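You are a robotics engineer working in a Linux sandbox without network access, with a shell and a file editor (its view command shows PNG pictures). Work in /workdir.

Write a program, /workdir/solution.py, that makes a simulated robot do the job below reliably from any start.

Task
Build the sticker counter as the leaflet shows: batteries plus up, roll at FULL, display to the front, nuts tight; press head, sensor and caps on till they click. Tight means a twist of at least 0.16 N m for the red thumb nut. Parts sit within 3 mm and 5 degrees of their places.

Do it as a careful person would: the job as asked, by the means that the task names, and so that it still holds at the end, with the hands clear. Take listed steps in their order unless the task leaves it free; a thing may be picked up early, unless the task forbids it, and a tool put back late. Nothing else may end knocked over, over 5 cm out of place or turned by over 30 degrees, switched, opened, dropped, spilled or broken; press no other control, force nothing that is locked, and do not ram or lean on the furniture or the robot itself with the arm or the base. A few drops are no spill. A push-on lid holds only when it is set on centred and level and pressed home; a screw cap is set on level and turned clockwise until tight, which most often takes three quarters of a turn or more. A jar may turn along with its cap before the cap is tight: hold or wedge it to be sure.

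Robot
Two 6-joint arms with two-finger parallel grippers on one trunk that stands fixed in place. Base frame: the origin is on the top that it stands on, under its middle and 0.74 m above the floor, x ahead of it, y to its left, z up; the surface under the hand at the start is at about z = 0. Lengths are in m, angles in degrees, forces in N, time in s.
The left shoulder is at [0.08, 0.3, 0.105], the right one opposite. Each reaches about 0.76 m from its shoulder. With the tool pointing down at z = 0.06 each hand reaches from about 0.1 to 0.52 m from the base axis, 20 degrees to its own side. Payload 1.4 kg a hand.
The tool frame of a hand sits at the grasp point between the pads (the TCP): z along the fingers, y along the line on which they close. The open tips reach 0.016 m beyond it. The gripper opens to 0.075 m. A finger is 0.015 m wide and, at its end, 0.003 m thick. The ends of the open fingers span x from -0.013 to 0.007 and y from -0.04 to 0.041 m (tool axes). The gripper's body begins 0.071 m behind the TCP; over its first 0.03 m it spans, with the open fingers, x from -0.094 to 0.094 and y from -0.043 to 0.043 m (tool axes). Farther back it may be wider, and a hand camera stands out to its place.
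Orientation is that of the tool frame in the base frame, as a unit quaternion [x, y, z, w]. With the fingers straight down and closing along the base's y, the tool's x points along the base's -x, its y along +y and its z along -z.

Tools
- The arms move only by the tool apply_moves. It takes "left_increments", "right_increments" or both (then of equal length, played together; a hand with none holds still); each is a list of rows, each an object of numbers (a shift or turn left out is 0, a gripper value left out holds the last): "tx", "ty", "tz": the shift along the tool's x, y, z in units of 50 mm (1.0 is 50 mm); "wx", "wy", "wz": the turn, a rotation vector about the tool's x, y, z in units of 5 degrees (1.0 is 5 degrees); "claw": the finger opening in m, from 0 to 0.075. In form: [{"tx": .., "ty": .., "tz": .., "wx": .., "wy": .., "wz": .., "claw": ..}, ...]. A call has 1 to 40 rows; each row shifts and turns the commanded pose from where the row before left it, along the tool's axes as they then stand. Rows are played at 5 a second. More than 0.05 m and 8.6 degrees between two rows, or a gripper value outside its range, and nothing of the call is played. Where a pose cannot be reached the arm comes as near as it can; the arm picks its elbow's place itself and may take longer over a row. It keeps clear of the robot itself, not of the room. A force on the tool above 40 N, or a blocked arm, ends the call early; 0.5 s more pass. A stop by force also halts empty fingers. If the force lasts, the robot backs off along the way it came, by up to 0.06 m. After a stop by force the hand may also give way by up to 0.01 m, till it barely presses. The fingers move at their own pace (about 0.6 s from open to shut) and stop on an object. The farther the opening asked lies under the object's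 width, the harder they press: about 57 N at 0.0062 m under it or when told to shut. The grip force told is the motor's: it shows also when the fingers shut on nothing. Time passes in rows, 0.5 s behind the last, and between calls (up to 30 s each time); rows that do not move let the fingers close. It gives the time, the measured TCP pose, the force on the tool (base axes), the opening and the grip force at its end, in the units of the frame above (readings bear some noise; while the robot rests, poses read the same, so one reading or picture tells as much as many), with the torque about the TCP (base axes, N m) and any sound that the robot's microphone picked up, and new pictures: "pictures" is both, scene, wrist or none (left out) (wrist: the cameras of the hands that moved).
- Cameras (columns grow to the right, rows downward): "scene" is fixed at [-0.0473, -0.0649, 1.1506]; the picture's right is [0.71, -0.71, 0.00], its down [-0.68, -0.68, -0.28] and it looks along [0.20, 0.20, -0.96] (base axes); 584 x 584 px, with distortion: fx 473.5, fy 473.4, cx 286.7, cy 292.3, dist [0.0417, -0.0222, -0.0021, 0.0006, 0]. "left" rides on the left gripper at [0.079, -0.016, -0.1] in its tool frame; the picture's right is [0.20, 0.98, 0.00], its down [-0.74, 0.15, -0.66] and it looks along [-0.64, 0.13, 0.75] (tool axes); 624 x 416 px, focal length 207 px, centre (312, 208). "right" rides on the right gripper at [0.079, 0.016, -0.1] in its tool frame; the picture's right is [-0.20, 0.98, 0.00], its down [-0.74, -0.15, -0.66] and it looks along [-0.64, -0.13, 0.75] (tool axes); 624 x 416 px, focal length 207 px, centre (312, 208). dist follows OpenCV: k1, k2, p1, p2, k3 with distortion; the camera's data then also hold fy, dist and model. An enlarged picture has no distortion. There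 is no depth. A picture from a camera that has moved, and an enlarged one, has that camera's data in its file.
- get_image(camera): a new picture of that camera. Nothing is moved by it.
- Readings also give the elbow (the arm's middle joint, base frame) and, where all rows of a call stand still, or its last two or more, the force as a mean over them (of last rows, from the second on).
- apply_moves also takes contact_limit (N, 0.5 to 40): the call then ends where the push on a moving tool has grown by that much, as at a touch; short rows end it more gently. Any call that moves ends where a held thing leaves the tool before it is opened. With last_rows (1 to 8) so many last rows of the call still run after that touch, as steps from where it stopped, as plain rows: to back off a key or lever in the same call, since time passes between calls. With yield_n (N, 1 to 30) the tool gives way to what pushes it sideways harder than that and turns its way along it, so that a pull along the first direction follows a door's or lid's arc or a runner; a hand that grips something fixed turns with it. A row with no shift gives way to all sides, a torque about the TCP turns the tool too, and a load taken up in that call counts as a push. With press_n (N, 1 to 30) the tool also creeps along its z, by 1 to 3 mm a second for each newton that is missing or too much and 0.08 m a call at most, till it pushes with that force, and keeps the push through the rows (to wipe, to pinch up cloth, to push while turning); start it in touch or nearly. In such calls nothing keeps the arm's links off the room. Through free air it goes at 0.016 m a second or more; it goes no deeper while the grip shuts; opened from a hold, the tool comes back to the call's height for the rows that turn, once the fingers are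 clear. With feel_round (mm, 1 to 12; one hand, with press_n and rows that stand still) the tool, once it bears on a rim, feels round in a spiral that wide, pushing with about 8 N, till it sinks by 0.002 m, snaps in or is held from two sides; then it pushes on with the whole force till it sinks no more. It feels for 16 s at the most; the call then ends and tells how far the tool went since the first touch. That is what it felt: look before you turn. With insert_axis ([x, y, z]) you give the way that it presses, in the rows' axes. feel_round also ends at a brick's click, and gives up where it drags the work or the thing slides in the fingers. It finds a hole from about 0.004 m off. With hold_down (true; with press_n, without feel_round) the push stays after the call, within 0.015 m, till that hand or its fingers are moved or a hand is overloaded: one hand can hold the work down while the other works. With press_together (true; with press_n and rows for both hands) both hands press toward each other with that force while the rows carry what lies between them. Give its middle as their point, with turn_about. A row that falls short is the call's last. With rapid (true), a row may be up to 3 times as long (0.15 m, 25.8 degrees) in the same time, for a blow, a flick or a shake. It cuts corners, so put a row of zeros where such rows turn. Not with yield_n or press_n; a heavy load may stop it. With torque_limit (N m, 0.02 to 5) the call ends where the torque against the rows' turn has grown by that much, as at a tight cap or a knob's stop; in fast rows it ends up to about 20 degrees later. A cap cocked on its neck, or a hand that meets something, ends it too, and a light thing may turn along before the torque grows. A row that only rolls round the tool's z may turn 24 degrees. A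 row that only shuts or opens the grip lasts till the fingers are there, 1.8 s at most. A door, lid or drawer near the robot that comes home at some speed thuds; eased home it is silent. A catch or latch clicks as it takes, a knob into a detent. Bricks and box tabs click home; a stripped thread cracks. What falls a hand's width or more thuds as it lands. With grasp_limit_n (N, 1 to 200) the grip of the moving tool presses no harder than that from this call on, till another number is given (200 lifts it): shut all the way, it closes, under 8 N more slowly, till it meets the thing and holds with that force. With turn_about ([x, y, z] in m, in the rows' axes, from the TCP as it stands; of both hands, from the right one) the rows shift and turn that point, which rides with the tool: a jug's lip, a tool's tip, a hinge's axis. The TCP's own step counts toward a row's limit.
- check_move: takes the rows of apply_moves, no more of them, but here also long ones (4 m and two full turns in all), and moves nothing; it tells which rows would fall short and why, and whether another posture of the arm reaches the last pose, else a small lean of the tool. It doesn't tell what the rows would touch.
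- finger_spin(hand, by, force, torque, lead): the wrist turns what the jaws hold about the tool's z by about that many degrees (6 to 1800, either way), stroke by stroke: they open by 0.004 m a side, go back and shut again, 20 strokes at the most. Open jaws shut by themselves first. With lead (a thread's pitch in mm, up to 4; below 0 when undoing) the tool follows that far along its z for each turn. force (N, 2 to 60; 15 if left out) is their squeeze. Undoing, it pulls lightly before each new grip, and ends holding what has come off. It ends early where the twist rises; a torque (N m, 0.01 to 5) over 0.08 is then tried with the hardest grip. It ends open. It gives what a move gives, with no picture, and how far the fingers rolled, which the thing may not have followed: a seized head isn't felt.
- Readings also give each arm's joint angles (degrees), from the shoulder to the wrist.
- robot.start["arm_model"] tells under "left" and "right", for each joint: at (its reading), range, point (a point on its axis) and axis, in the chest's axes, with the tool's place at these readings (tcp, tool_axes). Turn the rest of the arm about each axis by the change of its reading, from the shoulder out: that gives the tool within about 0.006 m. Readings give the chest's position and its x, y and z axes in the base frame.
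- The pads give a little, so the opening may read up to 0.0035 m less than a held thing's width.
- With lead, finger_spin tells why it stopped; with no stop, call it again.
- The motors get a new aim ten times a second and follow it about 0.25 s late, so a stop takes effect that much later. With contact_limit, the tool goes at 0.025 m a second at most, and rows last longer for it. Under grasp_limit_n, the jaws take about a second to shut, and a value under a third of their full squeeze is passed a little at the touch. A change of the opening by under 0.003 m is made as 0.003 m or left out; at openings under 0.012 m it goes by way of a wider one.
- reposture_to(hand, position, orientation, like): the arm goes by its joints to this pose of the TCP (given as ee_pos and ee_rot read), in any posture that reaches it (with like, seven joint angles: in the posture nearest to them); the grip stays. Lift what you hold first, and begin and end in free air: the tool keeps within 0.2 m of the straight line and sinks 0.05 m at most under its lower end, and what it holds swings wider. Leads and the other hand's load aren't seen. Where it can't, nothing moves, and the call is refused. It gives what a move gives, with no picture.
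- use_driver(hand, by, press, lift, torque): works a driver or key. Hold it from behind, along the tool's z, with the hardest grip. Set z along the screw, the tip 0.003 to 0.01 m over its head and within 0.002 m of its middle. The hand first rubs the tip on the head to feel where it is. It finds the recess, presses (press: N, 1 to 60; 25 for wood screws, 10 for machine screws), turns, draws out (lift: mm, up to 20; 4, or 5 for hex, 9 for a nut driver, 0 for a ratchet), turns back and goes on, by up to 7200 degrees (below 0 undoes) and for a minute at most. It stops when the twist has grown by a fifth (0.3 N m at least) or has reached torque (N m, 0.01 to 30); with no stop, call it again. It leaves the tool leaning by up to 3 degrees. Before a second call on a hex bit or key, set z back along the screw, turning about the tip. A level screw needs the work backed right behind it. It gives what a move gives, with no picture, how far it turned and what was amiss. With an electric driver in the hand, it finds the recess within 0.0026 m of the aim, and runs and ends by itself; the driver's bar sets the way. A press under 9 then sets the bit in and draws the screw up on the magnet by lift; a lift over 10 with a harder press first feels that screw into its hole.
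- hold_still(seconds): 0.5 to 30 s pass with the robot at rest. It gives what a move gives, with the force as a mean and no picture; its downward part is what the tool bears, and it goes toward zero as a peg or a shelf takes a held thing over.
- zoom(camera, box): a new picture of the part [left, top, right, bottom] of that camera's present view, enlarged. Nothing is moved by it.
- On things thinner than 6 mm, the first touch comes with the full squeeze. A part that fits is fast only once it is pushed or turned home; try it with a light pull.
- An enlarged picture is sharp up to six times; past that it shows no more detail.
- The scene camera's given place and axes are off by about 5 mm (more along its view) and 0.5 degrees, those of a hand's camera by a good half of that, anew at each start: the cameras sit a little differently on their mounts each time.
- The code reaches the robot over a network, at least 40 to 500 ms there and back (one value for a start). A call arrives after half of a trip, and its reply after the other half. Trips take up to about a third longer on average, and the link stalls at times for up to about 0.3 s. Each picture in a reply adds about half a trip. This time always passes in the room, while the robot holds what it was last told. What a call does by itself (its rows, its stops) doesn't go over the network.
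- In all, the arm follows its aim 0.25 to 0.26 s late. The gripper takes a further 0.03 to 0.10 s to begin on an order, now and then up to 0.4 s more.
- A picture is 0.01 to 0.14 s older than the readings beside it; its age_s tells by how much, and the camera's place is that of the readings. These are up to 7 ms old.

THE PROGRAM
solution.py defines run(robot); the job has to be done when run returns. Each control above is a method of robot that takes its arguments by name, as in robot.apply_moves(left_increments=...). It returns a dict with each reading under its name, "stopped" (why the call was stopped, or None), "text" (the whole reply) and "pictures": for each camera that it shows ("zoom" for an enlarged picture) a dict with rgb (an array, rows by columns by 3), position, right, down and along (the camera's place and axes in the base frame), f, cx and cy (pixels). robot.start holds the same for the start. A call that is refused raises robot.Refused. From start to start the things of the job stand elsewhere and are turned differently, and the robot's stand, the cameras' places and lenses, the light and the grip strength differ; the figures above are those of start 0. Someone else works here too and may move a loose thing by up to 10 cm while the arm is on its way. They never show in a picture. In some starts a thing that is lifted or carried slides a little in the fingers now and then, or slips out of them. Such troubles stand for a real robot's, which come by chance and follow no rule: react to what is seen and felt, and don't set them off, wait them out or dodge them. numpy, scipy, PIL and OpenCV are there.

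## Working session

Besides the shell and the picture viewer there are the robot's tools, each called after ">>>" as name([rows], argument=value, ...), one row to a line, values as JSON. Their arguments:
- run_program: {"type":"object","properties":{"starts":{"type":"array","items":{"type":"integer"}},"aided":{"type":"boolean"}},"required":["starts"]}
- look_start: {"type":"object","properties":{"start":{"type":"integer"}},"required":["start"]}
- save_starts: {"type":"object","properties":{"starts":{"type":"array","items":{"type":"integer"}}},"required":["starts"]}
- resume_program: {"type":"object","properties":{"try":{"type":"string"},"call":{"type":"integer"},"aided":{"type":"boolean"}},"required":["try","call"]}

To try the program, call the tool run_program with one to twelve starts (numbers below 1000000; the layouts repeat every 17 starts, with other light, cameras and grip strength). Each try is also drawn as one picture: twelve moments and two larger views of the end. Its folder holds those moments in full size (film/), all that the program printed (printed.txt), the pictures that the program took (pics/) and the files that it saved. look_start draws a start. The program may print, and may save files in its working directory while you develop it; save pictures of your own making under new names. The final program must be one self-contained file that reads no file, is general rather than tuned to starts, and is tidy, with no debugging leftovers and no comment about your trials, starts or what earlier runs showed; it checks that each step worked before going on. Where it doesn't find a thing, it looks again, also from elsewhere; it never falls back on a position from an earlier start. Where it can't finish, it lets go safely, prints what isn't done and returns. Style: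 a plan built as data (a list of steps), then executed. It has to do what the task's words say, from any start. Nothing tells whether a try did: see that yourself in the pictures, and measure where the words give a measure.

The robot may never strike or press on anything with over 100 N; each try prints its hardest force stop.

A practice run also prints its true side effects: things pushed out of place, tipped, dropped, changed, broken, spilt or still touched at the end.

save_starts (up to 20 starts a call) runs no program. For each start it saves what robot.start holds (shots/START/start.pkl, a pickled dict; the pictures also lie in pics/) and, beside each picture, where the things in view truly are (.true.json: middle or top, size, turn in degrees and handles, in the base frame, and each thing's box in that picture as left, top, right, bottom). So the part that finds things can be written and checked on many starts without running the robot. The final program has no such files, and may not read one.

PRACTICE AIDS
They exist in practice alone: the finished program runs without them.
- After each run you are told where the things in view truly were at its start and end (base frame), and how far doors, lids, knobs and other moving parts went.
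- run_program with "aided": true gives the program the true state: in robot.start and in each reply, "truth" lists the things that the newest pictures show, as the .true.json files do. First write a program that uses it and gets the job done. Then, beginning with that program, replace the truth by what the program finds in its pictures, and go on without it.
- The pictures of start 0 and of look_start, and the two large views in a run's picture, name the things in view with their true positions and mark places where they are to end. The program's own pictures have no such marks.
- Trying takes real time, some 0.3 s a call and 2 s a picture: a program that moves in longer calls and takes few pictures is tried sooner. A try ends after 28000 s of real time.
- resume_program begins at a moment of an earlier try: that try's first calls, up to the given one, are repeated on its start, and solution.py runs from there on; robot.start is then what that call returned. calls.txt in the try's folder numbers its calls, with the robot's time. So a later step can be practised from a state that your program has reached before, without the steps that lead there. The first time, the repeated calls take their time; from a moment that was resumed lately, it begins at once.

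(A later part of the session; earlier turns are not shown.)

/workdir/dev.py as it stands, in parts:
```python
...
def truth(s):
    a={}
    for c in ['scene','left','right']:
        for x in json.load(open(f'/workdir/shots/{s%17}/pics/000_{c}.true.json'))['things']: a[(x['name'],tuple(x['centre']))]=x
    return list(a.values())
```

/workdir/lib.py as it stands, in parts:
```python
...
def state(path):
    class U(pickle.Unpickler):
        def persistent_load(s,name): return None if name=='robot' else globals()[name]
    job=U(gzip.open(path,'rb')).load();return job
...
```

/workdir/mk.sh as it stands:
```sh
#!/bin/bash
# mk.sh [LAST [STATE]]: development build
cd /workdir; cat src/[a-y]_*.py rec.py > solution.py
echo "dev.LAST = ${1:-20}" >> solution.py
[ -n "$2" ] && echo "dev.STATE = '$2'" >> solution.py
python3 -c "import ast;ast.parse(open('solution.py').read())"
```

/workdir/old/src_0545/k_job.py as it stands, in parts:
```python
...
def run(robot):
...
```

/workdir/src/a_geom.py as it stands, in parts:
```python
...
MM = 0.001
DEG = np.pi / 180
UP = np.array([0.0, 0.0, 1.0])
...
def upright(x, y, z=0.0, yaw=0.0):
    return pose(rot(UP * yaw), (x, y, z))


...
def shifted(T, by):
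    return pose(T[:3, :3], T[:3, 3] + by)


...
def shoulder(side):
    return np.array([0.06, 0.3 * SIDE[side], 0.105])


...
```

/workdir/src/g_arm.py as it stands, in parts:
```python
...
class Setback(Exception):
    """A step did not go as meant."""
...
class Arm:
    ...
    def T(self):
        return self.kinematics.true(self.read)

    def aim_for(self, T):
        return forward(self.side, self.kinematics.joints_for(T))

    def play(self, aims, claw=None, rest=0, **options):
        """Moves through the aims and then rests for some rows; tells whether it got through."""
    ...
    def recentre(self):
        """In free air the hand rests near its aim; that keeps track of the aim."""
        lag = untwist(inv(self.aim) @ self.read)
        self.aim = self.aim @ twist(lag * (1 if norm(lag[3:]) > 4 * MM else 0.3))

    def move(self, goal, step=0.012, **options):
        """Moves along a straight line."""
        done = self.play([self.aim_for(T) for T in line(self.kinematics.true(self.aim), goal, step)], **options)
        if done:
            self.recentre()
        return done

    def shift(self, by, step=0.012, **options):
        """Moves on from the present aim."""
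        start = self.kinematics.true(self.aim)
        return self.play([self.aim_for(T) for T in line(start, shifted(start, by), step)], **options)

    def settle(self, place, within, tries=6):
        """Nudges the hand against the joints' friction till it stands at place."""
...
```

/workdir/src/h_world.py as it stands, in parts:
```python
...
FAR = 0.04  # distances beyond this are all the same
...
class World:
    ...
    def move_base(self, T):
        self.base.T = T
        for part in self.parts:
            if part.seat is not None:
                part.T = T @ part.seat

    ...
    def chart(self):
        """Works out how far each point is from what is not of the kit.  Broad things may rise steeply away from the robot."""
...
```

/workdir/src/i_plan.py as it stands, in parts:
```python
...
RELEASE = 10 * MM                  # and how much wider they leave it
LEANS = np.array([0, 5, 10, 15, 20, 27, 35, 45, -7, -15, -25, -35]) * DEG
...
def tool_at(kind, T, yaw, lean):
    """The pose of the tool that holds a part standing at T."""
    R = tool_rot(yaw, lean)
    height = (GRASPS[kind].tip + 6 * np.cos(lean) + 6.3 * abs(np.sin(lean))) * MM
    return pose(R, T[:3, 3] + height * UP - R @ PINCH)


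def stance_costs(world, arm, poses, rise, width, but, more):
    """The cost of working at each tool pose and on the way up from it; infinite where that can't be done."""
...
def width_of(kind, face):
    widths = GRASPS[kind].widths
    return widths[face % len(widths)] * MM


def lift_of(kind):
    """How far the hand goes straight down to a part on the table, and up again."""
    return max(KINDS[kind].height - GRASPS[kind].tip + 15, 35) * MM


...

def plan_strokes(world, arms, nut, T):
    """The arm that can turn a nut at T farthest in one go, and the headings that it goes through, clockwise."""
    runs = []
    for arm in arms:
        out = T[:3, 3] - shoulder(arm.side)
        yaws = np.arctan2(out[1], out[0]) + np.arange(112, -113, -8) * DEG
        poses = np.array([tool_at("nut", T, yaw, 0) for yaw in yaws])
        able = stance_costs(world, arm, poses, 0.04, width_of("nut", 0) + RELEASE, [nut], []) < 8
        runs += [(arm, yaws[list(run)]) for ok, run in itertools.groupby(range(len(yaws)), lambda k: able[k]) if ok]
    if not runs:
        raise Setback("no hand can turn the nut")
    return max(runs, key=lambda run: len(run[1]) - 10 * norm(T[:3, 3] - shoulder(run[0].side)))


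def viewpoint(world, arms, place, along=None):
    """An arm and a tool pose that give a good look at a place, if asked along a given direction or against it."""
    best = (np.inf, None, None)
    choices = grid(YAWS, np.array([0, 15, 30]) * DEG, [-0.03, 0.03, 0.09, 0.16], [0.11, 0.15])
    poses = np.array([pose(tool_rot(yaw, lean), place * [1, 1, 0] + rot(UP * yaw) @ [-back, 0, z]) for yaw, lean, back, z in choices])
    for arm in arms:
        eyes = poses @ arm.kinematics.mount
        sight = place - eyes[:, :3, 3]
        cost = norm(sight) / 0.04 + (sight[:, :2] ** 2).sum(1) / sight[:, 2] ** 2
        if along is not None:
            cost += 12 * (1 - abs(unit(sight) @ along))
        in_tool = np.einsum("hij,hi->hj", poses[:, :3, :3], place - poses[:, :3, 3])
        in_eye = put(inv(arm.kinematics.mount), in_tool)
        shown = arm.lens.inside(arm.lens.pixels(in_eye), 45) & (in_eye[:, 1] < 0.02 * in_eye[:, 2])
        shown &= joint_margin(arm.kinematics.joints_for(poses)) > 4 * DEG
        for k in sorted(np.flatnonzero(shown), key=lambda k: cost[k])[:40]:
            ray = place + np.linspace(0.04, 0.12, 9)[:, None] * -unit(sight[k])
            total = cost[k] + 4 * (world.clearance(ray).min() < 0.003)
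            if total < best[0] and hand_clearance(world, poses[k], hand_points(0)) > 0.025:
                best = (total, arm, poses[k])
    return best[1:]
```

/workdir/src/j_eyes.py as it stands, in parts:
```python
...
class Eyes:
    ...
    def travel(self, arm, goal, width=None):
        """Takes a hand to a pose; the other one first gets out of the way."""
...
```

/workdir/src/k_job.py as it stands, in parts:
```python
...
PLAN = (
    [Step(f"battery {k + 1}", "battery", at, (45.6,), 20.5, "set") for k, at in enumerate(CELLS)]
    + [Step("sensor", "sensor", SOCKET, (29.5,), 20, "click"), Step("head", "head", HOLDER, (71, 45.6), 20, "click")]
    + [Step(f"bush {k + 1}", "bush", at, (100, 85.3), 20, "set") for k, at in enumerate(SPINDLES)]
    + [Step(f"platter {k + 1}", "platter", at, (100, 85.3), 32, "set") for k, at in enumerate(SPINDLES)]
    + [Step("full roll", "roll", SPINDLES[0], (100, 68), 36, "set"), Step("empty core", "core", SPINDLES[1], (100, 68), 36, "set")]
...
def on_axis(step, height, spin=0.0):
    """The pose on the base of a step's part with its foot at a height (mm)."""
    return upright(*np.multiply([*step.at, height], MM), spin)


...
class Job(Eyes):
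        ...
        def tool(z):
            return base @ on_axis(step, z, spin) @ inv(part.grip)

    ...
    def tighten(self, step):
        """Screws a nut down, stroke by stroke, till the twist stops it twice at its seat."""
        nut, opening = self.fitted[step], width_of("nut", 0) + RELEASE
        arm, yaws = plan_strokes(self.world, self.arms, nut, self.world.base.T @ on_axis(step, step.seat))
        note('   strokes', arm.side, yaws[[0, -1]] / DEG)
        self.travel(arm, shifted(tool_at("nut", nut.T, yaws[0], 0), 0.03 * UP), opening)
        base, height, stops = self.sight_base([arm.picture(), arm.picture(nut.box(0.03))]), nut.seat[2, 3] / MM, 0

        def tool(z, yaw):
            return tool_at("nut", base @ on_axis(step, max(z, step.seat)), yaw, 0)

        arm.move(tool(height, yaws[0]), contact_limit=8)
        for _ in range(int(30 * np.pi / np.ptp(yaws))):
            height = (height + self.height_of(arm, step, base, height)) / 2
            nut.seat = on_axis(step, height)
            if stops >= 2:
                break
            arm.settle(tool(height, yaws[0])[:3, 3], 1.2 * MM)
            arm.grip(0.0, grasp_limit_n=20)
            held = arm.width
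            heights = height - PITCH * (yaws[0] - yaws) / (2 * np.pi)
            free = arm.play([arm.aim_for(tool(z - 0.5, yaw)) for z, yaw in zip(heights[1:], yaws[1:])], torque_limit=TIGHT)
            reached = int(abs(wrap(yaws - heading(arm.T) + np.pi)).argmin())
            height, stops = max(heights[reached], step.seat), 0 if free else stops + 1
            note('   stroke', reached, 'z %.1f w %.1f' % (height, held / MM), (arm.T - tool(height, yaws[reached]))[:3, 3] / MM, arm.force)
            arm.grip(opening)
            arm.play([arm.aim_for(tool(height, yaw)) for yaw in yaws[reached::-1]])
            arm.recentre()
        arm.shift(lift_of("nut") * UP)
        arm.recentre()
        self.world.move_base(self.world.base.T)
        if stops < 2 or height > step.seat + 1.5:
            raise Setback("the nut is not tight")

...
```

```bash
cd /workdir; python3 - <<'E'
p='src/i_plan.py';s=open(p).read()
a=s.index('def plan_strokes');b=s.index('def viewpoint')
s=s[:a]+'''def plan_strokes(world, arms, nut, T):
    """The arm and the lean that turn a nut at T farthest in one go, and the headings on the way, clockwise."""
    runs = []
    for arm, lean in itertools.product(arms, LEANS[LEANS >= 0]):
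        out = T[:3, 3] - shoulder(arm.side)
        yaws = np.arctan2(out[1], out[0]) + np.arange(112, -113, -8) * DEG
        poses = np.array([tool_at("nut", T, yaw, lean) for yaw in yaws])
        able = stance_costs(world, arm, poses, 0.03, width_of("nut", 0) + RELEASE, [nut], []) < 6
        runs += [(arm, lean, yaws[list(run)]) for ok, run in itertools.groupby(range(len(yaws)), lambda k: able[k]) if ok]
    runs = [run for run in runs if len(run[2]) > 4]
    if not runs:
        raise Setback("no hand can turn the nut")
    return max(runs, key=lambda run: np.ptp(run[2]) * (1 - run[1]))


'''+s[b:]
open(p,'w').write(s)
p='src/k_job.py';s=open(p).read()
s=s.replace('arm, yaws = plan_strokes','arm, lean, yaws = plan_strokes').replace("arm.side, yaws[[0, -1]] / DEG","arm.side, lean / DEG, yaws[[0, -1]] / DEG")
s=s.replace('''        self.travel(arm, shifted(tool_at("nut", nut.T, yaws[0], 0), 0.03 * UP), opening)
''','''        middle = len(yaws) // 2
        self.travel(arm, shifted(tool_at("nut", nut.T, yaws[middle], lean), 0.025 * UP), opening)
''')
s=s.replace('max(z, step.seat)), yaw, 0)','max(z, step.seat)), yaw, lean)')
s=s.replace('''        arm.move(tool(height, yaws[0]), contact_limit=8)
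        for _ in range(int(30 * np.pi / np.ptp(yaws))):
''','''        arm.move(tool(height, yaws[middle]), contact_limit=8)
        reached = middle
        for _ in range(int(30 * np.pi / np.ptp(yaws))):
''')
s=s.replace('''            arm.settle(tool(height, yaws[0])[:3, 3], 1.2 * MM)
''','''            arm.play([arm.aim_for(tool(height, yaw)) for yaw in yaws[reached::-1]])
            arm.recentre()
            arm.settle(tool(height, yaws[0])[:3, 3], 1.2 * MM)
''')
s=s.replace('''            arm.play([arm.aim_for(tool(height, yaw)) for yaw in yaws[reached::-1]])
            arm.recentre()
        arm.shift(lift_of("nut") * UP)
''','''        arm.play([arm.aim_for(tool(height + 2, yaw)) for yaw in np.linspace(yaws[reached], yaws[middle], abs(reached - middle) + 1)])
        arm.shift(0.028 * UP)
''')
open(p,'w').write(s)
E
cat > t.py <<'E'
from lib import *
j=state('runs/014_start6/state18.pkl');w=j.world;w.chart()
w.parts=[p for p in w.parts if p.seat is not None and p.kind not in('roller','cap')]
for s in range(17):
    b=[x for x in truth(s) if 'base' in x['name']][0];w.move_base(upright(*b['centre'][:2],0,b['yaw']*DEG));w.room[:]=FAR
    r=[plan_strokes(w,j.arms,None,w.base.T@on_axis(step,85)) for step in PLAN[12:14]]
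    print(s,b['yaw'],[(a.side,round(l/DEG),round(np.ptp(y)/DEG)) for a,l,y in r])
E
python3 t.py; python3 fake1.py runs/012_start6/state00.pkl 2>&1 | grep -v "^  *\(route\|settled\|base\|in hand\|over\|hover\|gripped\|placed\|stopped at\|heard\|direct\|chosen\|down\)" | tail -12
```

```text
0 -90.0 [('left', 0, 224), ('left', 10, 136)]
1 -89.0 [('left', 0, 224), ('left', 15, 144)]
2 0.0 [('left', 0, 224), ('left', 5, 192)]
3 -90.0 [('left', 0, 224), ('left', 10, 136)]
4 -93.0 [('left', 5, 224), ('right', 5, 152)]
5 -88.0 [('left', 0, 224), ('right', 10, 136)]
6 -90.0 [('left', 0, 224), ('left', 10, 144)]
7 2.0 [('left', 0, 88), ('left', 10, 144)]
8 -89.0 [('right', 5, 224), ('right', 0, 224)]
9 -89.0 [('right', 5, 176), ('right', 0, 224)]
10 -90.0 [('right', 5, 192), ('right', 0, 224)]
11 -92.0 [('right', 10, 160), ('right', 0, 224)]
12 -89.0 [('left', 5, 224), ('right', 5, 208)]
13 -90.0 [('left', 0, 224), ('left', 15, 144)]
14 -82.0 [('left', 0, 224), ('left', 15, 136)]
15 -90.0 [('right', 5, 192), ('right', 0, 224)]
16 2.0 [('left', 0, 224), ('left', 15, 144)]
   strokes left 10 [  30.86 -113.14]
    left {'torque_limit': 0.25} torque F [0 0 0]
   stroke 18 z 85.0 w 27.0 [-0.  0. -0.] [0 0 0]
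    left {'torque_limit': 0.25} torque F [0 0 0]
   stroke 18 z 85.0 w 27.0 [-0.  0. -0.] [0 0 0]
roller 1
roller 2
roller 3
cap 1
cap 2
cap 3
276
```

```bash
cd /workdir; ./mk.sh; df -h /workdir | tail -1; du -sh runs
```

```text
/dev/vda        252G  2.3G   79G   3% /
759M	runs
```

>>> run_program(starts=[17,18,19,21,22,24,25,26,29,33])

```text
start 17: the program ran to its end; ended at 1412 s after 742 calls; force stops 0; side effects: none; picture: runs/017_start17/film.png
truly, at the start (base frame, m): sticker counter base middle [0.335, 0.12, 0.05], turned -90.0 degrees; brass thrust bush middle [0.496, 0.342, 0.006], turned 122.0 degrees; orange reel platter middle [0.211, 0.354, 0.018], turned 152.0 degrees; clear top flange middle [0.143, -0.033, 0.008], turned -82.0 degrees; brass thrust bush middle [0.125, 0.504, 0.006], turned -61.0 degrees; orange reel platter middle [0.162, 0.14, 0.018], turned 57.0 degrees; clear top flange middle [0.422, -0.355, 0.008], turned 110.0 degrees; full sticker roll middle [0.414, 0.369, 0.017], turned 142.0 degrees; empty card core middle [0.313, 0.314, 0.017], turned -179.0 degrees; white guide roller middle [0.49, -0.158, 0.018], turned 141.0 degrees; white guide roller middle [0.398, -0.116, 0.018], turned 159.0 degrees; white guide roller middle [0.474, 0.012, 0.018], turned -135.0 degrees; green battery middle [0.334, -0.259, 0.025], turned -14.0 degrees; green battery middle [0.497, -0.091, 0.025], turned 116.0 degrees; red thumb nut middle [0.449, 0.221, 0.007], turned -154.0 degrees; red thumb nut middle [0.46, 0.141, 0.007], turned 175.0 degrees
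truly, at the end (base frame, m): sticker counter base middle [0.335, 0.12, 0.05], turned -90.0 degrees; orange reel platter middle [0.357, 0.205, 0.05], turned 77.0 degrees; clear top flange middle [0.357, 0.205, 0.078], turned 23.0 degrees; orange reel platter middle [0.357, 0.035, 0.05], turned 72.0 degrees; clear top flange middle [0.357, 0.035, 0.078], turned -96.0 degrees; full sticker roll middle [0.358, 0.205, 0.053], turned 127.0 degrees; empty card core middle [0.356, 0.036, 0.053], turned 121.0 degrees; white guide roller middle [0.285, 0.004, 0.052], turned -144.0 degrees; white guide roller middle [0.281, 0.062, 0.052], turned -171.0 degrees; white guide roller middle [0.281, 0.182, 0.052], turned 45.0 degrees; red thumb nut middle [0.357, 0.205, 0.093], turned -155.0 degrees; red thumb nut middle [0.357, 0.035, 0.093], turned -166.0 degrees; black pin cap middle [0.281, 0.182, 0.076], turned -58.0 degrees; black pin cap middle [0.281, 0.062, 0.076], turned 162.0 degrees; black pin cap middle [0.285, 0.004, 0.076], turned 62.0 degrees; yellow fork sensor middle [0.281, 0.12, 0.047], turned -90.0 degrees
flange 2 the flange is not where it was 349
nut 2 the nut is not tight 588

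start 18: the program ran to its end; ended at 1461 s after 762 calls; force stops 0; side effects: none; picture: runs/017_start18/film.png
truly, at the start (base frame, m): sticker counter base middle [0.344, 0.127, 0.05], turned -89.0 degrees; orange reel platter middle [0.302, 0.469, 0.018], turned 22.0 degrees; clear top flange middle [0.191, -0.028, 0.008], turned -24.0 degrees; brass thrust bush middle [0.089, 0.576, 0.006], turned 150.0 degrees; orange reel platter middle [0.292, 0.34, 0.018], turned 166.0 degrees; clear top flange middle [0.387, -0.101, 0.008], turned 169.0 degrees; full sticker roll middle [0.435, 0.487, 0.017], turned -32.0 degrees; empty card core middle [0.147, 0.418, 0.017], turned -91.0 degrees; white guide roller middle [0.218, 0.128, 0.018], turned 70.0 degrees; white guide roller middle [0.467, -0.097, 0.018], turned -28.0 degrees; white guide roller middle [0.148, -0.128, 0.018], turned -87.0 degrees; green battery middle [0.615, -0.138, 0.025], turned 146.0 degrees; green battery middle [0.111, -0.118, 0.025], turned 136.0 degrees; red thumb nut middle [0.465, 0.107, 0.007], turned -46.0 degrees; red thumb nut middle [0.46, 0.209, 0.007], turned -167.0 degrees; black pin cap middle [0.396, -0.305, 0.006], turned -28.0 degrees
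truly, at the end (base frame, m): sticker counter base middle [0.344, 0.127, 0.05], turned -89.0 degrees; orange reel platter middle [0.365, 0.212, 0.05], turned -23.0 degrees; clear top flange middle [0.365, 0.212, 0.078], turned 22.0 degrees; orange reel platter middle [0.368, 0.043, 0.038], turned 106.0 degrees; clear top flange middle [0.368, 0.042, 0.066], turned -27.0 degrees; full sticker roll middle [0.365, 0.212, 0.053], turned -32.0 degrees; empty card core middle [0.368, 0.043, 0.041], turned 120.0 degrees; white guide roller middle [0.29, 0.188, 0.052], turned 98.0 degrees; white guide roller middle [0.292, 0.068, 0.052], turned -51.0 degrees; white guide roller middle [0.296, 0.01, 0.052], turned -127.0 degrees; green battery middle [0.615, -0.138, 0.025], turned 146.0 degrees; red thumb nut middle [0.368, 0.042, 0.093], turned -90.0 degrees; red thumb nut middle [0.365, 0.212, 0.093], turned -17.0 degrees; black pin cap middle [0.291, 0.068, 0.076], turned 32.0 degrees; black pin cap middle [0.296, 0.01, 0.076], turned 129.0 degrees; black pin cap middle [0.289, 0.188, 0.076], turned 50.0 degrees
battery 2 no hand can bring the battery to its place 71
battery 2 no hand can bring the battery to its place 81
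bush 2 there is no clear way 197
bush 2 the fingers missed the bush 221

start 19: the program ran to its end; ended at 1760 s after 954 calls; force stops 0; side effects: none; picture: runs/017_start19/film.png
truly, at the start (base frame, m): sticker counter base middle [0.292, 0.076, 0.05], turned 0.0 degrees; brass thrust bush middle [0.099, 0.407, 0.006], turned -25.0 degrees; orange reel platter middle [0.251, 0.306, 0.018], turned 40.0 degrees; clear top flange middle [0.245, -0.338, 0.008], turned -138.0 degrees; brass thrust bush middle [0.2, 0.44, 0.006], turned 45.0 degrees; orange reel platter middle [0.376, 0.234, 0.018], turned -92.0 degrees; clear top flange middle [0.433, -0.098, 0.008], turned -179.0 degrees; full sticker roll middle [0.487, 0.432, 0.017], turned 20.0 degrees; empty card core middle [0.288, 0.468, 0.017], turned -153.0 degrees; white guide roller middle [0.563, -0.156, 0.018], turned -7.0 degrees; white guide roller middle [0.465, -0.274, 0.018], turned -41.0 degrees; white guide roller middle [0.502, -0.158, 0.018], turned -69.0 degrees; green battery middle [0.347, -0.133, 0.025], turned 88.0 degrees; green battery middle [0.488, -0.217, 0.025], turned -151.0 degrees; red thumb nut middle [0.387, 0.374, 0.007], turned 7.0 degrees; red thumb nut middle [0.484, 0.189, 0.007], turned 45.0 degrees
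truly, at the end (base frame, m): sticker counter base middle [0.292, 0.076, 0.05], turned 0.0 degrees; orange reel platter middle [0.208, 0.099, 0.05], turned -5.0 degrees; clear top flange middle [0.207, 0.098, 0.078], turned -169.0 degrees; orange reel platter middle [0.377, 0.098, 0.05], turned -107.0 degrees; clear top flange middle [0.377, 0.098, 0.078], turned -178.0 degrees; full sticker roll middle [0.208, 0.098, 0.053], turned -174.0 degrees; empty card core middle [0.377, 0.098, 0.053], turned 147.0 degrees; white guide roller middle [0.408, 0.025, 0.052], turned 54.0 degrees; white guide roller middle [0.229, 0.022, 0.052], turned -25.0 degrees; white guide roller middle [0.349, 0.022, 0.052], turned -63.0 degrees; red thumb nut middle [0.207, 0.099, 0.093], turned -51.0 degrees; red thumb nut middle [0.377, 0.097, 0.093], turned 107.0 degrees; black pin cap middle [0.23, 0.023, 0.076], turned 156.0 degrees; black pin cap middle [0.408, 0.025, 0.076], turned -139.0 degrees; black pin cap middle [0.379, -0.162, 0.006], turned 121.0 degrees; yellow fork sensor middle [0.292, 0.022, 0.047], turned -1.0 degrees
battery 2 the battery did not go in 212
cap 2 the base is not where it was 891
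cap 2 the base is not where it was 918

start 21: the program ran to its end; ended at 319 s after 180 calls; force stops 0; side effects: none; picture: runs/017_start21/film.png
truly, at the start (base frame, m): sticker counter base middle [0.337, 0.01, 0.05], turned -93.0 degrees; brass thrust bush middle [0.288, 0.282, 0.006], turned 93.0 degrees; orange reel platter middle [0.178, 0.376, 0.018], turned -117.0 degrees; clear top flange middle [0.162, -0.041, 0.008], turned 7.0 degrees; brass thrust bush middle [0.197, 0.238, 0.006], turned -25.0 degrees; orange reel platter middle [0.376, 0.248, 0.018], turned -173.0 degrees; clear top flange middle [0.393, -0.196, 0.008], turned -178.0 degrees; full sticker roll middle [0.521, 0.331, 0.017], turned 0.0 degrees; empty card core middle [0.394, 0.393, 0.017], turned 25.0 degrees; white guide roller middle [0.295, -0.345, 0.018], turned 112.0 degrees; white guide roller middle [0.428, -0.41, 0.018], turned -129.0 degrees; white guide roller middle [0.194, -0.119, 0.018], turned 176.0 degrees; green battery middle [0.233, -0.443, 0.025], turned -86.0 degrees; green battery middle [0.317, -0.202, 0.025], turned 165.0 degrees; red thumb nut middle [0.473, 0.187, 0.007], turned -113.0 degrees; red thumb nut middle [0.479, 0.1, 0.007], turned 91.0 degrees
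truly, at the end (base frame, m): sticker counter base middle [0.337, 0.01, 0.05], turned -93.0 degrees; brass thrust bush middle [0.3, 0.198, 0.006], turned 84.0 degrees; orange reel platter middle [0.178, 0.376, 0.018], turned -117.0 degrees; clear top flange middle [0.162, -0.041, 0.008], turned 7.0 degrees; brass thrust bush middle [0.197, 0.238, 0.006], turned -25.0 degrees; orange reel platter middle [0.376, 0.248, 0.018], turned -173.0 degrees; clear top flange middle [0.393, -0.196, 0.008], turned -178.0 degrees; full sticker roll middle [0.521, 0.331, 0.017], turned 0.0 degrees; empty card core middle [0.394, 0.393, 0.017], turned 25.0 degrees; white guide roller middle [0.295, -0.345, 0.018], turned 112.0 degrees; white guide roller middle [0.428, -0.41, 0.018], turned -129.0 degrees; white guide roller middle [0.194, -0.119, 0.018], turned 176.0 degrees; red thumb nut middle [0.473, 0.187, 0.007], turned -113.0 degrees; red thumb nut middle [0.479, 0.1, 0.007], turned 91.0 degrees; black pin cap middle [0.528, -0.276, 0.006], turned -77.0 degrees; black pin cap middle [0.5, -0.172, 0.006], turned 179.0 degrees
bush 1 the base is not where it was 179
CRASH the fingers")
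<run_path>.Setback: the bush slipped out of the fingers

start 22: the program ran to its end; ended at 438 s after 268 calls; force stops 0; side effects: none; picture: runs/017_start22/film.png
truly, at the start (base frame, m): sticker counter base middle [0.33, 0.036, 0.05], turned -88.0 degrees; brass thrust bush middle [0.453, 0.236, 0.006], turned -40.0 degrees; orange reel platter middle [0.097, 0.125, 0.018], turned 105.0 degrees; clear top flange middle [0.137, -0.049, 0.008], turned -74.0 degrees; brass thrust bush middle [0.275, 0.264, 0.006], turned 11.0 degrees; orange reel platter middle [0.415, 0.452, 0.018], turned 101.0 degrees; clear top flange middle [0.348, -0.169, 0.008], turned 180.0 degrees; full sticker roll middle [0.352, 0.312, 0.017], turned 146.0 degrees; empty card core middle [0.233, 0.368, 0.017], turned -173.0 degrees; white guide roller middle [0.549, -0.354, 0.018], turned 23.0 degrees; white guide roller middle [0.309, -0.345, 0.018], turned -177.0 degrees; white guide roller middle [0.418, -0.157, 0.018], turned -28.0 degrees; green battery middle [0.448, -0.052, 0.025], turned -148.0 degrees; green battery middle [0.492, -0.001, 0.025], turned -20.0 degrees; red thumb nut middle [0.46, 0.136, 0.007], turned 176.0 degrees; red thumb nut middle [0.466, 0.066, 0.007], turned -164.0 degrees
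truly, at the end (base frame, m): sticker counter base middle [0.33, 0.036, 0.05], turned -88.0 degrees; brass thrust bush middle [0.354, -0.048, 0.026], turned -70.0 degrees; orange reel platter middle [0.097, 0.125, 0.018], turned 105.0 degrees; clear top flange middle [0.137, -0.049, 0.008], turned -74.0 degrees; orange reel platter middle [0.35, 0.121, 0.05], turned 42.0 degrees; clear top flange middle [0.348, -0.169, 0.008], turned 180.0 degrees; full sticker roll middle [0.365, 0.248, 0.017], turned 144.0 degrees; empty card core middle [0.233, 0.368, 0.017], turned -173.0 degrees; white guide roller middle [0.549, -0.354, 0.018], turned 23.0 degrees; white guide roller middle [0.309, -0.345, 0.018], turned -177.0 degrees; white guide roller middle [0.418, -0.157, 0.018], turned -28.0 degrees; red thumb nut middle [0.46, 0.136, 0.007], turned 176.0 degrees; red thumb nut middle [0.466, 0.066, 0.007], turned -164.0 degrees; black pin cap middle [0.257, -0.342, 0.006], turned -178.0 degrees; black pin cap middle [0.336, -0.388, 0.006], turned 56.0 degrees; yellow fork sensor middle [0.276, 0.034, 0.047], turned -88.0 degrees
platter 2 the platter is not where it was 243
platter 2 the platter is not where it was 261
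CRASH ck("there is no clear way")
<run_path>.Setback: there is no clear way

start 24: the program ran to its end; ended at 1476 s after 750 calls; force stops 0; side effects: none; picture: runs/017_start24/film.png
truly, at the start (base frame, m): sticker counter base middle [0.229, -0.029, 0.05], turned 2.0 degrees; orange reel platter middle [0.125, 0.133, 0.018], turned 130.0 degrees; clear top flange middle [0.287, -0.205, 0.008], turned 175.0 degrees; brass thrust bush middle [0.284, 0.158, 0.006], turned -95.0 degrees; orange reel platter middle [0.422, 0.294, 0.018], turned -14.0 degrees; clear top flange middle [0.398, -0.191, 0.008], turned -176.0 degrees; full sticker roll middle [0.313, 0.355, 0.017], turned -64.0 degrees; empty card core middle [0.432, 0.041, 0.017], turned -127.0 degrees; white guide roller middle [0.179, -0.397, 0.018], turned 43.0 degrees; white guide roller middle [0.192, -0.263, 0.018], turned 71.0 degrees; white guide roller middle [0.47, -0.08, 0.018], turned 15.0 degrees; green battery middle [0.122, -0.136, 0.025], turned 99.0 degrees; green battery middle [0.496, -0.21, 0.025], turned -16.0 degrees; red thumb nut middle [0.416, 0.178, 0.007], turned 151.0 degrees; red thumb nut middle [0.469, 0.157, 0.007], turned 126.0 degrees; black pin cap middle [0.211, -0.201, 0.006], turned 139.0 degrees
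truly, at the end (base frame, m): sticker counter base middle [0.229, -0.029, 0.05], turned 2.0 degrees; orange reel platter middle [0.125, 0.133, 0.018], turned 130.0 degrees; clear top flange middle [0.144, -0.01, 0.074], turned -124.0 degrees; orange reel platter middle [0.313, -0.004, 0.05], turned -74.0 degrees; clear top flange middle [0.313, -0.004, 0.078], turned -146.0 degrees; full sticker roll middle [0.145, -0.009, 0.049], turned -154.0 degrees; empty card core middle [0.314, -0.004, 0.053], turned -157.0 degrees; white guide roller middle [0.169, -0.085, 0.052], turned 162.0 degrees; white guide roller middle [0.289, -0.081, 0.052], turned 71.0 degrees; white guide roller middle [0.47, -0.08, 0.018], turned 15.0 degrees; green battery middle [0.215, 0.012, 0.045], turned 115.0 degrees; green battery middle [0.24, 0.013, 0.045], turned 74.0 degrees; red thumb nut middle [0.143, -0.01, 0.093], turned 91.0 degrees; red thumb nut middle [0.313, -0.004, 0.093], turned 49.0 degrees; black pin cap middle [0.169, -0.085, 0.076], turned -176.0 degrees; black pin cap middle [0.289, -0.081, 0.076], turned 170.0 degrees
sensor the base is not where it was 133
sensor the base is not where it was 163
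head no head was found 170
platter 1 the platter is not where it was 215
lost platter
roller 3 the roller is not where it was 661
roller 3 the roller is not where it was 672

start 25: the program ran to its end; ended at 1515 s after 759 calls; force stops 0; side effects: none; picture: runs/017_start25/film.png
truly, at the start (base frame, m): sticker counter base middle [0.353, -0.249, 0.05], turned -89.0 degrees; brass thrust bush middle [0.313, 0.007, 0.006], turned 137.0 degrees; orange reel platter middle [0.372, 0.19, 0.018], turned 16.0 degrees; clear top flange middle [0.177, -0.3, 0.008], turned -59.0 degrees; brass thrust bush middle [0.167, -0.194, 0.006], turned -91.0 degrees; orange reel platter middle [0.212, 0.091, 0.018], turned 12.0 degrees; clear top flange middle [0.387, -0.487, 0.008], turned -172.0 degrees; full sticker roll middle [0.501, 0.056, 0.017], turned 128.0 degrees; empty card core middle [0.249, -0.047, 0.017], turned -55.0 degrees; white guide roller middle [0.549, -0.594, 0.018], turned 48.0 degrees; white guide roller middle [0.09, -0.636, 0.018], turned -82.0 degrees; white guide roller middle [0.511, -0.293, 0.018], turned -138.0 degrees; green battery middle [0.451, -0.673, 0.025], turned -113.0 degrees; green battery middle [0.278, -0.462, 0.025], turned 60.0 degrees; red thumb nut middle [0.469, -0.158, 0.007], turned 171.0 degrees; red thumb nut middle [0.481, -0.227, 0.007], turned 13.0 degrees
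truly, at the end (base frame, m): sticker counter base middle [0.353, -0.249, 0.05], turned -89.0 degrees; brass thrust bush middle [0.374, -0.163, 0.026], turned 104.0 degrees; orange reel platter middle [0.373, -0.163, 0.05], turned -87.0 degrees; clear top flange middle [0.373, -0.163, 0.078], turned 121.0 degrees; brass thrust bush middle [0.376, -0.334, 0.026], turned 180.0 degrees; orange reel platter middle [0.376, -0.334, 0.05], turned -64.0 degrees; clear top flange middle [0.376, -0.334, 0.078], turned -142.0 degrees; full sticker roll middle [0.373, -0.163, 0.053], turned 53.0 degrees; empty card core middle [0.375, -0.334, 0.053], turned -115.0 degrees; white guide roller middle [0.298, -0.187, 0.052], turned 109.0 degrees; white guide roller middle [0.3, -0.308, 0.052], turned -25.0 degrees; white guide roller middle [0.511, -0.293, 0.018], turned -138.0 degrees; red thumb nut middle [0.373, -0.163, 0.093], turned 53.0 degrees; red thumb nut middle [0.376, -0.333, 0.093], turned -72.0 degrees; black pin cap middle [0.298, -0.188, 0.076], turned -164.0 degrees; black pin cap middle [0.305, -0.366, 0.076], turned -92.0 degrees
nut 1 the nut is not tight 539
nut 2 the nut is not tight 624
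roller 3 no roller was found 682

start 26: the program ran to its end; ended at 452 s after 255 calls; force stops 0; side effects: none; picture: runs/017_start26/film.png
truly, at the start (base frame, m): sticker counter base middle [0.343, -0.181, 0.05], turned -89.0 degrees; brass thrust bush middle [0.25, 0.006, 0.006], turned -1.0 degrees; orange reel platter middle [0.113, 0.151, 0.018], turned -56.0 degrees; clear top flange middle [0.221, -0.586, 0.008], turned -11.0 degrees; brass thrust bush middle [0.149, 0.024, 0.006], turned -167.0 degrees; orange reel platter middle [0.366, 0.104, 0.018], turned 23.0 degrees; clear top flange middle [0.399, -0.401, 0.008], turned -170.0 degrees; full sticker roll middle [0.529, 0.144, 0.017], turned 11.0 degrees; empty card core middle [0.364, 0.002, 0.017], turned 77.0 degrees; white guide roller middle [0.392, -0.559, 0.018], turned 35.0 degrees; white guide roller middle [0.453, -0.309, 0.018], turned 120.0 degrees; white guide roller middle [0.468, -0.248, 0.018], turned 30.0 degrees; green battery middle [0.161, -0.334, 0.025], turned 21.0 degrees; red thumb nut middle [0.455, -0.042, 0.007], turned 158.0 degrees; red thumb nut middle [0.458, -0.194, 0.007], turned -152.0 degrees; black pin cap middle [0.526, -0.47, 0.006], turned -2.0 degrees
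truly, at the end (base frame, m): sticker counter base middle [0.343, -0.181, 0.05], turned -89.0 degrees; brass thrust bush middle [0.366, -0.267, 0.026], turned -56.0 degrees; orange reel platter middle [0.113, 0.151, 0.018], turned -56.0 degrees; clear top flange middle [0.221, -0.586, 0.008], turned -11.0 degrees; brass thrust bush middle [0.364, -0.097, 0.026], turned -164.0 degrees; orange reel platter middle [0.366, 0.104, 0.018], turned 23.0 degrees; clear top flange middle [0.399, -0.401, 0.008], turned -170.0 degrees; full sticker roll middle [0.529, 0.144, 0.017], turned 11.0 degrees; empty card core middle [0.364, 0.002, 0.017], turned 77.0 degrees; white guide roller middle [0.392, -0.559, 0.018], turned 35.0 degrees; white guide roller middle [0.453, -0.309, 0.018], turned 120.0 degrees; white guide roller middle [0.468, -0.248, 0.018], turned 30.0 degrees; red thumb nut middle [0.455, -0.042, 0.007], turned 158.0 degrees; red thumb nut middle [0.458, -0.194, 0.007], turned -152.0 degrees; black pin cap middle [0.526, -0.47, 0.006], turned -2.0 degrees; black pin cap middle [0.3, -0.677, 0.006], turned 93.0 degrees
bush 1 the bush slipped out of the fingers 177
platter 1 the platter is not where it was 236
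platter 1 the platter is not where it was 255
CRASH ck("there is no clear way")
<run_path>.Setback: there is no clear way

start 29: the program ran to its end; ended at 1471 s after 763 calls; force stops 0; side effects: none; picture: runs/017_start29/film.png
truly, at the start (base frame, m): sticker counter base middle [0.329, -0.012, 0.05], turned -89.0 degrees; orange reel platter middle [0.215, 0.248, 0.018], turned 96.0 degrees; clear top flange middle [0.048, -0.137, 0.008], turned -76.0 degrees; brass thrust bush middle [0.465, 0.197, 0.006], turned 59.0 degrees; orange reel platter middle [0.229, 0.401, 0.018], turned 18.0 degrees; clear top flange middle [0.399, -0.213, 0.008], turned 177.0 degrees; full sticker roll middle [0.43, 0.402, 0.017], turned -30.0 degrees; empty card core middle [0.43, 0.286, 0.017], turned 101.0 degrees; white guide roller middle [0.217, -0.12, 0.018], turned -33.0 degrees; white guide roller middle [0.498, -0.053, 0.018], turned 162.0 degrees; white guide roller middle [0.479, -0.338, 0.018], turned -80.0 degrees; green battery middle [0.471, -0.233, 0.025], turned 37.0 degrees; green battery middle [0.493, -0.441, 0.025], turned 28.0 degrees; red thumb nut middle [0.469, 0.078, 0.007], turned 23.0 degrees; red thumb nut middle [0.495, 0.006, 0.007], turned 175.0 degrees; black pin cap middle [0.456, -0.436, 0.006], turned 161.0 degrees
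truly, at the end (base frame, m): sticker counter base middle [0.329, -0.012, 0.05], turned -89.0 degrees; orange reel platter middle [0.352, -0.097, 0.05], turned 22.0 degrees; clear top flange middle [0.35, 0.073, 0.078], turned 28.0 degrees; orange reel platter middle [0.35, 0.073, 0.05], turned -42.0 degrees; clear top flange middle [0.353, -0.097, 0.078], turned -154.0 degrees; full sticker roll middle [0.351, 0.073, 0.053], turned -104.0 degrees; empty card core middle [0.352, -0.097, 0.053], turned 58.0 degrees; white guide roller middle [0.217, -0.12, 0.018], turned -33.0 degrees; white guide roller middle [0.274, 0.049, 0.052], turned 146.0 degrees; white guide roller middle [0.479, -0.338, 0.018], turned -80.0 degrees; red thumb nut middle [0.35, 0.073, 0.093], turned 81.0 degrees; red thumb nut middle [0.352, -0.097, 0.093], turned 134.0 degrees; black pin cap middle [0.281, -0.129, 0.076], turned -140.0 degrees; black pin cap middle [0.276, -0.071, 0.076], turned -56.0 degrees; black pin cap middle [0.274, 0.049, 0.076], turned 103.0 degrees; yellow fork sensor middle [0.275, -0.013, 0.047], turned 91.0 degrees
platter 1 the platter is not where it was 238
roller 2 the roller is not where it was 644
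roller 2 the roller is not where it was 655
roller 3 the roller is not where it was 666
roller 3 the roller is not where it was 677

start 33: the program ran to its end; ended at 1394 s after 797 calls; force stops 0; side effects: none; picture: runs/017_start33/film.png
truly, at the start (base frame, m): sticker counter base middle [0.275, 0.004, 0.05], turned 2.0 degrees; brass thrust bush middle [0.32, 0.358, 0.006], turned -112.0 degrees; orange reel platter middle [0.336, 0.168, 0.018], turned 84.0 degrees; clear top flange middle [0.523, -0.335, 0.008], turned -114.0 degrees; brass thrust bush middle [0.227, 0.337, 0.006], turned 97.0 degrees; orange reel platter middle [0.419, 0.302, 0.018], turned -153.0 degrees; clear top flange middle [0.409, -0.166, 0.008], turned -100.0 degrees; full sticker roll middle [0.399, 0.418, 0.017], turned -122.0 degrees; empty card core middle [0.137, 0.191, 0.017], turned -23.0 degrees; white guide roller middle [0.409, -0.426, 0.018], turned -140.0 degrees; white guide roller middle [0.233, -0.366, 0.018], turned 131.0 degrees; white guide roller middle [0.284, -0.402, 0.018], turned 177.0 degrees; green battery middle [0.294, -0.232, 0.025], turned -135.0 degrees; green battery middle [0.261, -0.445, 0.025], turned 50.0 degrees; red thumb nut middle [0.478, 0.182, 0.007], turned 177.0 degrees; red thumb nut middle [0.502, -0.006, 0.007], turned -160.0 degrees
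truly, at the end (base frame, m): sticker counter base middle [0.275, 0.004, 0.05], turned 2.0 degrees; orange reel platter middle [0.189, 0.024, 0.05], turned 46.0 degrees; clear top flange middle [0.359, 0.028, 0.078], turned 141.0 degrees; orange reel platter middle [0.358, 0.029, 0.05], turned 169.0 degrees; clear top flange middle [0.189, 0.023, 0.078], turned -84.0 degrees; full sticker roll middle [0.189, 0.024, 0.053], turned 148.0 degrees; empty card core middle [0.358, 0.029, 0.053], turned -83.0 degrees; white guide roller middle [0.393, -0.042, 0.052], turned 160.0 degrees; white guide roller middle [0.215, -0.052, 0.052], turned 178.0 degrees; white guide roller middle [0.335, -0.048, 0.052], turned -172.0 degrees; green battery middle [0.294, -0.232, 0.025], turned -135.0 degrees; red thumb nut middle [0.189, 0.023, 0.093], turned -136.0 degrees; red thumb nut middle [0.359, 0.029, 0.093], turned 154.0 degrees; black pin cap middle [0.392, -0.042, 0.076], turned -53.0 degrees; black pin cap middle [0.214, -0.052, 0.076], turned 112.0 degrees; black pin cap middle [0.334, -0.048, 0.076], turned -101.0 degrees
battery 2 no battery was found 123
```

```bash
cd /workdir; for s in 17 18 19 21 22 24 25 26 29 33; do echo "== $s"; grep -h "SETBACK" -B1 runs/017_start$s/notes.txt | grep -v "^--" | sed 's/  */ /g' | cut -c1-130 | paste - - ; grep -h heard runs/017_start$s/notes.txt | grep -v snap | tr '\n' ' '; grep "state" runs/017_start$s/notes.txt | tail -1; done
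```

```text
== 17
[349] hover 0.00 sup 0.00 [0. 0. 0.] [0. 0. 0.]	[349] SETBACK the flange is not where it was None
[586] placed sup 0.54 n 288 col 0.37 [ 1. -0.6 1.3]	[588] SETBACK the nut is not tight None
[742] state 20 cpu 190 mem 267
== 18
[71] chosen left inf [ 0. -180. -60.] [386.1 115. 20.5]	[71] SETBACK no hand can bring the battery to its place None
[81] chosen left inf [ 0. -180. -60.] [386.1 115. 20.5]	[81] SETBACK no hand can bring the battery to its place None
[197] route 3 short 3.8 ends 21.3 7.2 least -5.6	[197] SETBACK there is no clear way None
[219] gripped 0 moved [ 0.2 -0.1 -0.5] F [-0.2 -1.4 1.9]	[221] SETBACK the fingers missed the bush None
[762] state 20 cpu 223 mem 266
== 19
[210] felt to 29.2 [ 0.7 -0.4] tilt [4.9 1.7] F [-0.9 -2.4 -0.4] w 13.3	[212] SETBACK the battery did not go in [300.9 119.6 53.4]
[891] base sup 0.40 n 224 [ 0.5 0.6 0.1 -1.9 0.3 3.7]	[891] SETBACK the base is not where it was [348. 17.3 87.3]
[918] base sup 0.32 n 183 [ 0.2 0.5 -0.3 0.5 1.8 0.7]	[918] SETBACK the base is not where it was [352.4 23.7 79.3]
[954] state 20 cpu 202 mem 315
== 21
[179] base sup 0.44 n 363 [-0.1 -1.2 -0.9 3. -0.4 -0.5]	[179] SETBACK the base is not where it was [362.7 93.9 87.6]
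[179] state 34 cpu 81 mem 245
== 22
[243] hover 0.28 sup 0.34 [-3.9 2.7 3.1] [-0.5 0.1 0. ]	[243] SETBACK the platter is not where it was None
[261] hover 0.24 sup 0.29 [-1.7 6.4 0.5] [0. 0.1 0. ]	[261] SETBACK the platter is not where it was None
[261] state 37 cpu 105 mem 252
== 24
[133] base sup 0.37 n 452 [-0.1 0.5 0.1 -3.1 -2.6 -2. ]	[133] SETBACK the base is not where it was [231.3 -81. 39.1]
[163] base sup 0.33 n 424 [ 0.2 1.4 1.1 -2.4 -3.1 -1.7]	[163] SETBACK the base is not where it was [230.9 -85.3 33.3]
[170] HEAD	[170] SETBACK no head was found None
[215] hover 0.21 sup 0.24 [-0.9 1.9 1.8] [0.2 0.1 0. ]	[215] SETBACK the platter is not where it was None
[661] hover 0.23 sup 0.36 [1.2 2.3 0.6] [ 0.1 -0.2 -0. ]	[661] SETBACK the roller is not where it was None
[672] hover 0.13 sup 0.35 [0.3 0.1 0.5] [ 0. -0.2 -0. ]	[672] SETBACK the roller is not where it was None
[750] state 20 cpu 334 mem 346
== 25
[537] placed sup 0.48 n 284 col 0.00 [-0.4 0.5 3.2]	[539] SETBACK the nut is not tight None
[622] placed sup 0.46 n 319 col 0.08 [0.8 1.1 4.6]	[624] SETBACK the nut is not tight None
[682] ROLLER 3	[682] SETBACK no roller was found None
[759] state 20 cpu 242 mem 385
== 26
[177] right {} stopped in row 1 (right hand): the held thing left the tool; the commanded pose is now the measured one F [0.9 2.3 	[177] SETBACK the bush slipped out of the fingers [148.6 28.1 43.5]
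[236] hover 0.27 sup 0.30 [-2.6 2.4 -0.9] [ 0.3 0. -0. ]	[236] SETBACK the platter is not where it was None
[255] hover 0.29 sup 0.32 [-0.6 3.1 -0.7] [ 0.2 -0. -0. ]	[255] SETBACK the platter is not where it was None
[255] state 36 cpu 100 mem 282
== 29
[238] hover 0.01 sup 0.03 [11.6 11.5 -0. ] [ 0. 0. -0.]	[238] SETBACK the platter is not where it was None
[644] hover 0.04 sup 0.18 [-0.3 2.4 5. ] [-0.3 0.2 -0. ]	[644] SETBACK the roller is not where it was None
[655] hover 0.06 sup 0.51 [ 0. -1.1 0.3] [ 0.3 0.4 -0. ]	[655] SETBACK the roller is not where it was None
[666] hover 0.00 sup 0.03 [ 3.4 4.9 -0.3] [0.1 0.1 0. ]	[666] SETBACK the roller is not where it was None
[677] hover 0.01 sup 0.14 [-0.5 3.8 1.1] [-0.1 0.6 -0. ]	[677] SETBACK the roller is not where it was None
[763] state 20 cpu 199 mem 278
== 33
[123] BATTERY 2	[123] SETBACK no battery was found None
[797] state 20 cpu 210 mem 358
```

```bash
cd /workdir; cat mont.py | head -30; f(){ ls runs/017_start$1/s$2_*.jpg; }; python3 mont.py v/a.png 3 0.8 $(f 19 0891) $(f 19 0918 | tail -1) $(f 21 0179) $(f 24 0133) $(f 24 0163)
```

```text
import sys
from PIL import Image, ImageDraw
def mont(files,out,cols=2,scale=1.0,label=False):
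    ims=[Image.open(f).convert('RGB') if isinstance(f,str) else Image.fromarray(f) for f in files]
    if scale!=1: ims=[i.resize((int(i.width*scale),int(i.height*scale)),Image.LANCZOS) for i in ims]
    w=max(i.width for i in ims);h=max(i.height for i in ims)
    rows=(len(ims)+cols-1)//cols
    M=Image.new('RGB',(w*cols,h*rows))
    for k,i in enumerate(ims):
        if label and isinstance(files[k],str): ImageDraw.Draw(i).text((2,2),files[k].split('/')[-1],fill=(255,255,0))
        M.paste(i,((k%cols)*w,(k//cols)*h))
    M.save(out)
if __name__=='__main__':
    mont(sys.argv[4:],sys.argv[1],int(sys.argv[2]),float(sys.argv[3]),True)
```

View /workdir/v/a.png

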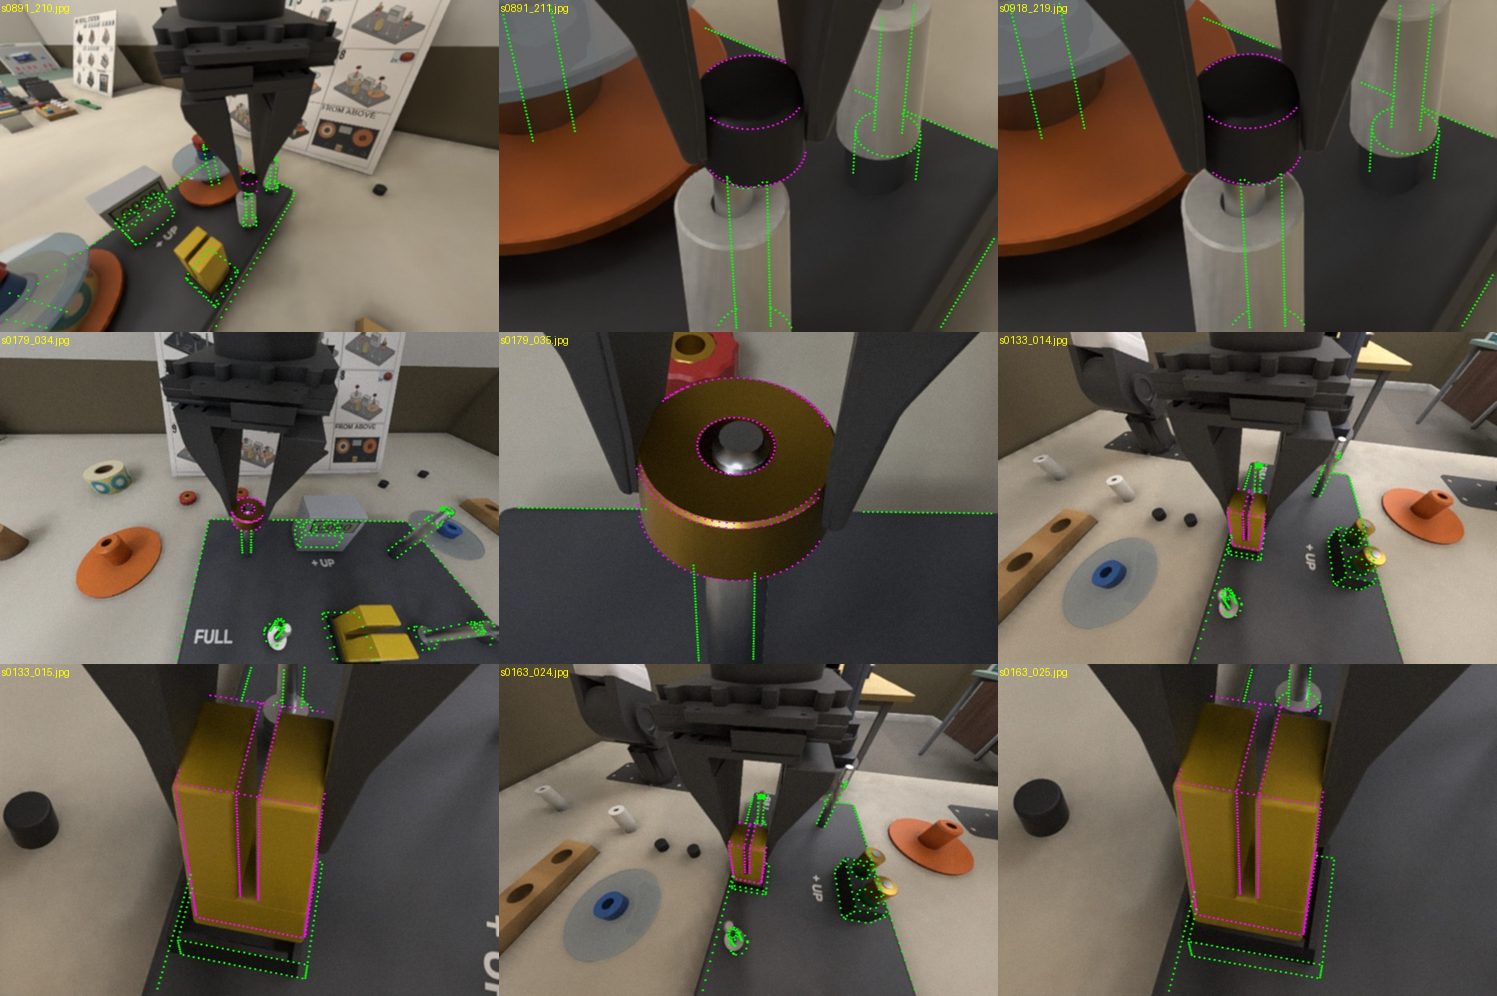

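```bash
cd /workdir; f(){ ls runs/017_start$1/s$2_*.jpg; }; python3 mont.py v/a.png 4 0.6 $(f 22 0243) $(f 22 0261) $(f 24 0215) $(f 26 0236) $(f 24 0661) $(f 24 0672) $(f 29 0644) $(f 29 0655) $(f 29 0666) $(f 25 0537) $(f 25 0622) $(f 17 0586)
```

```text
(no output)
```

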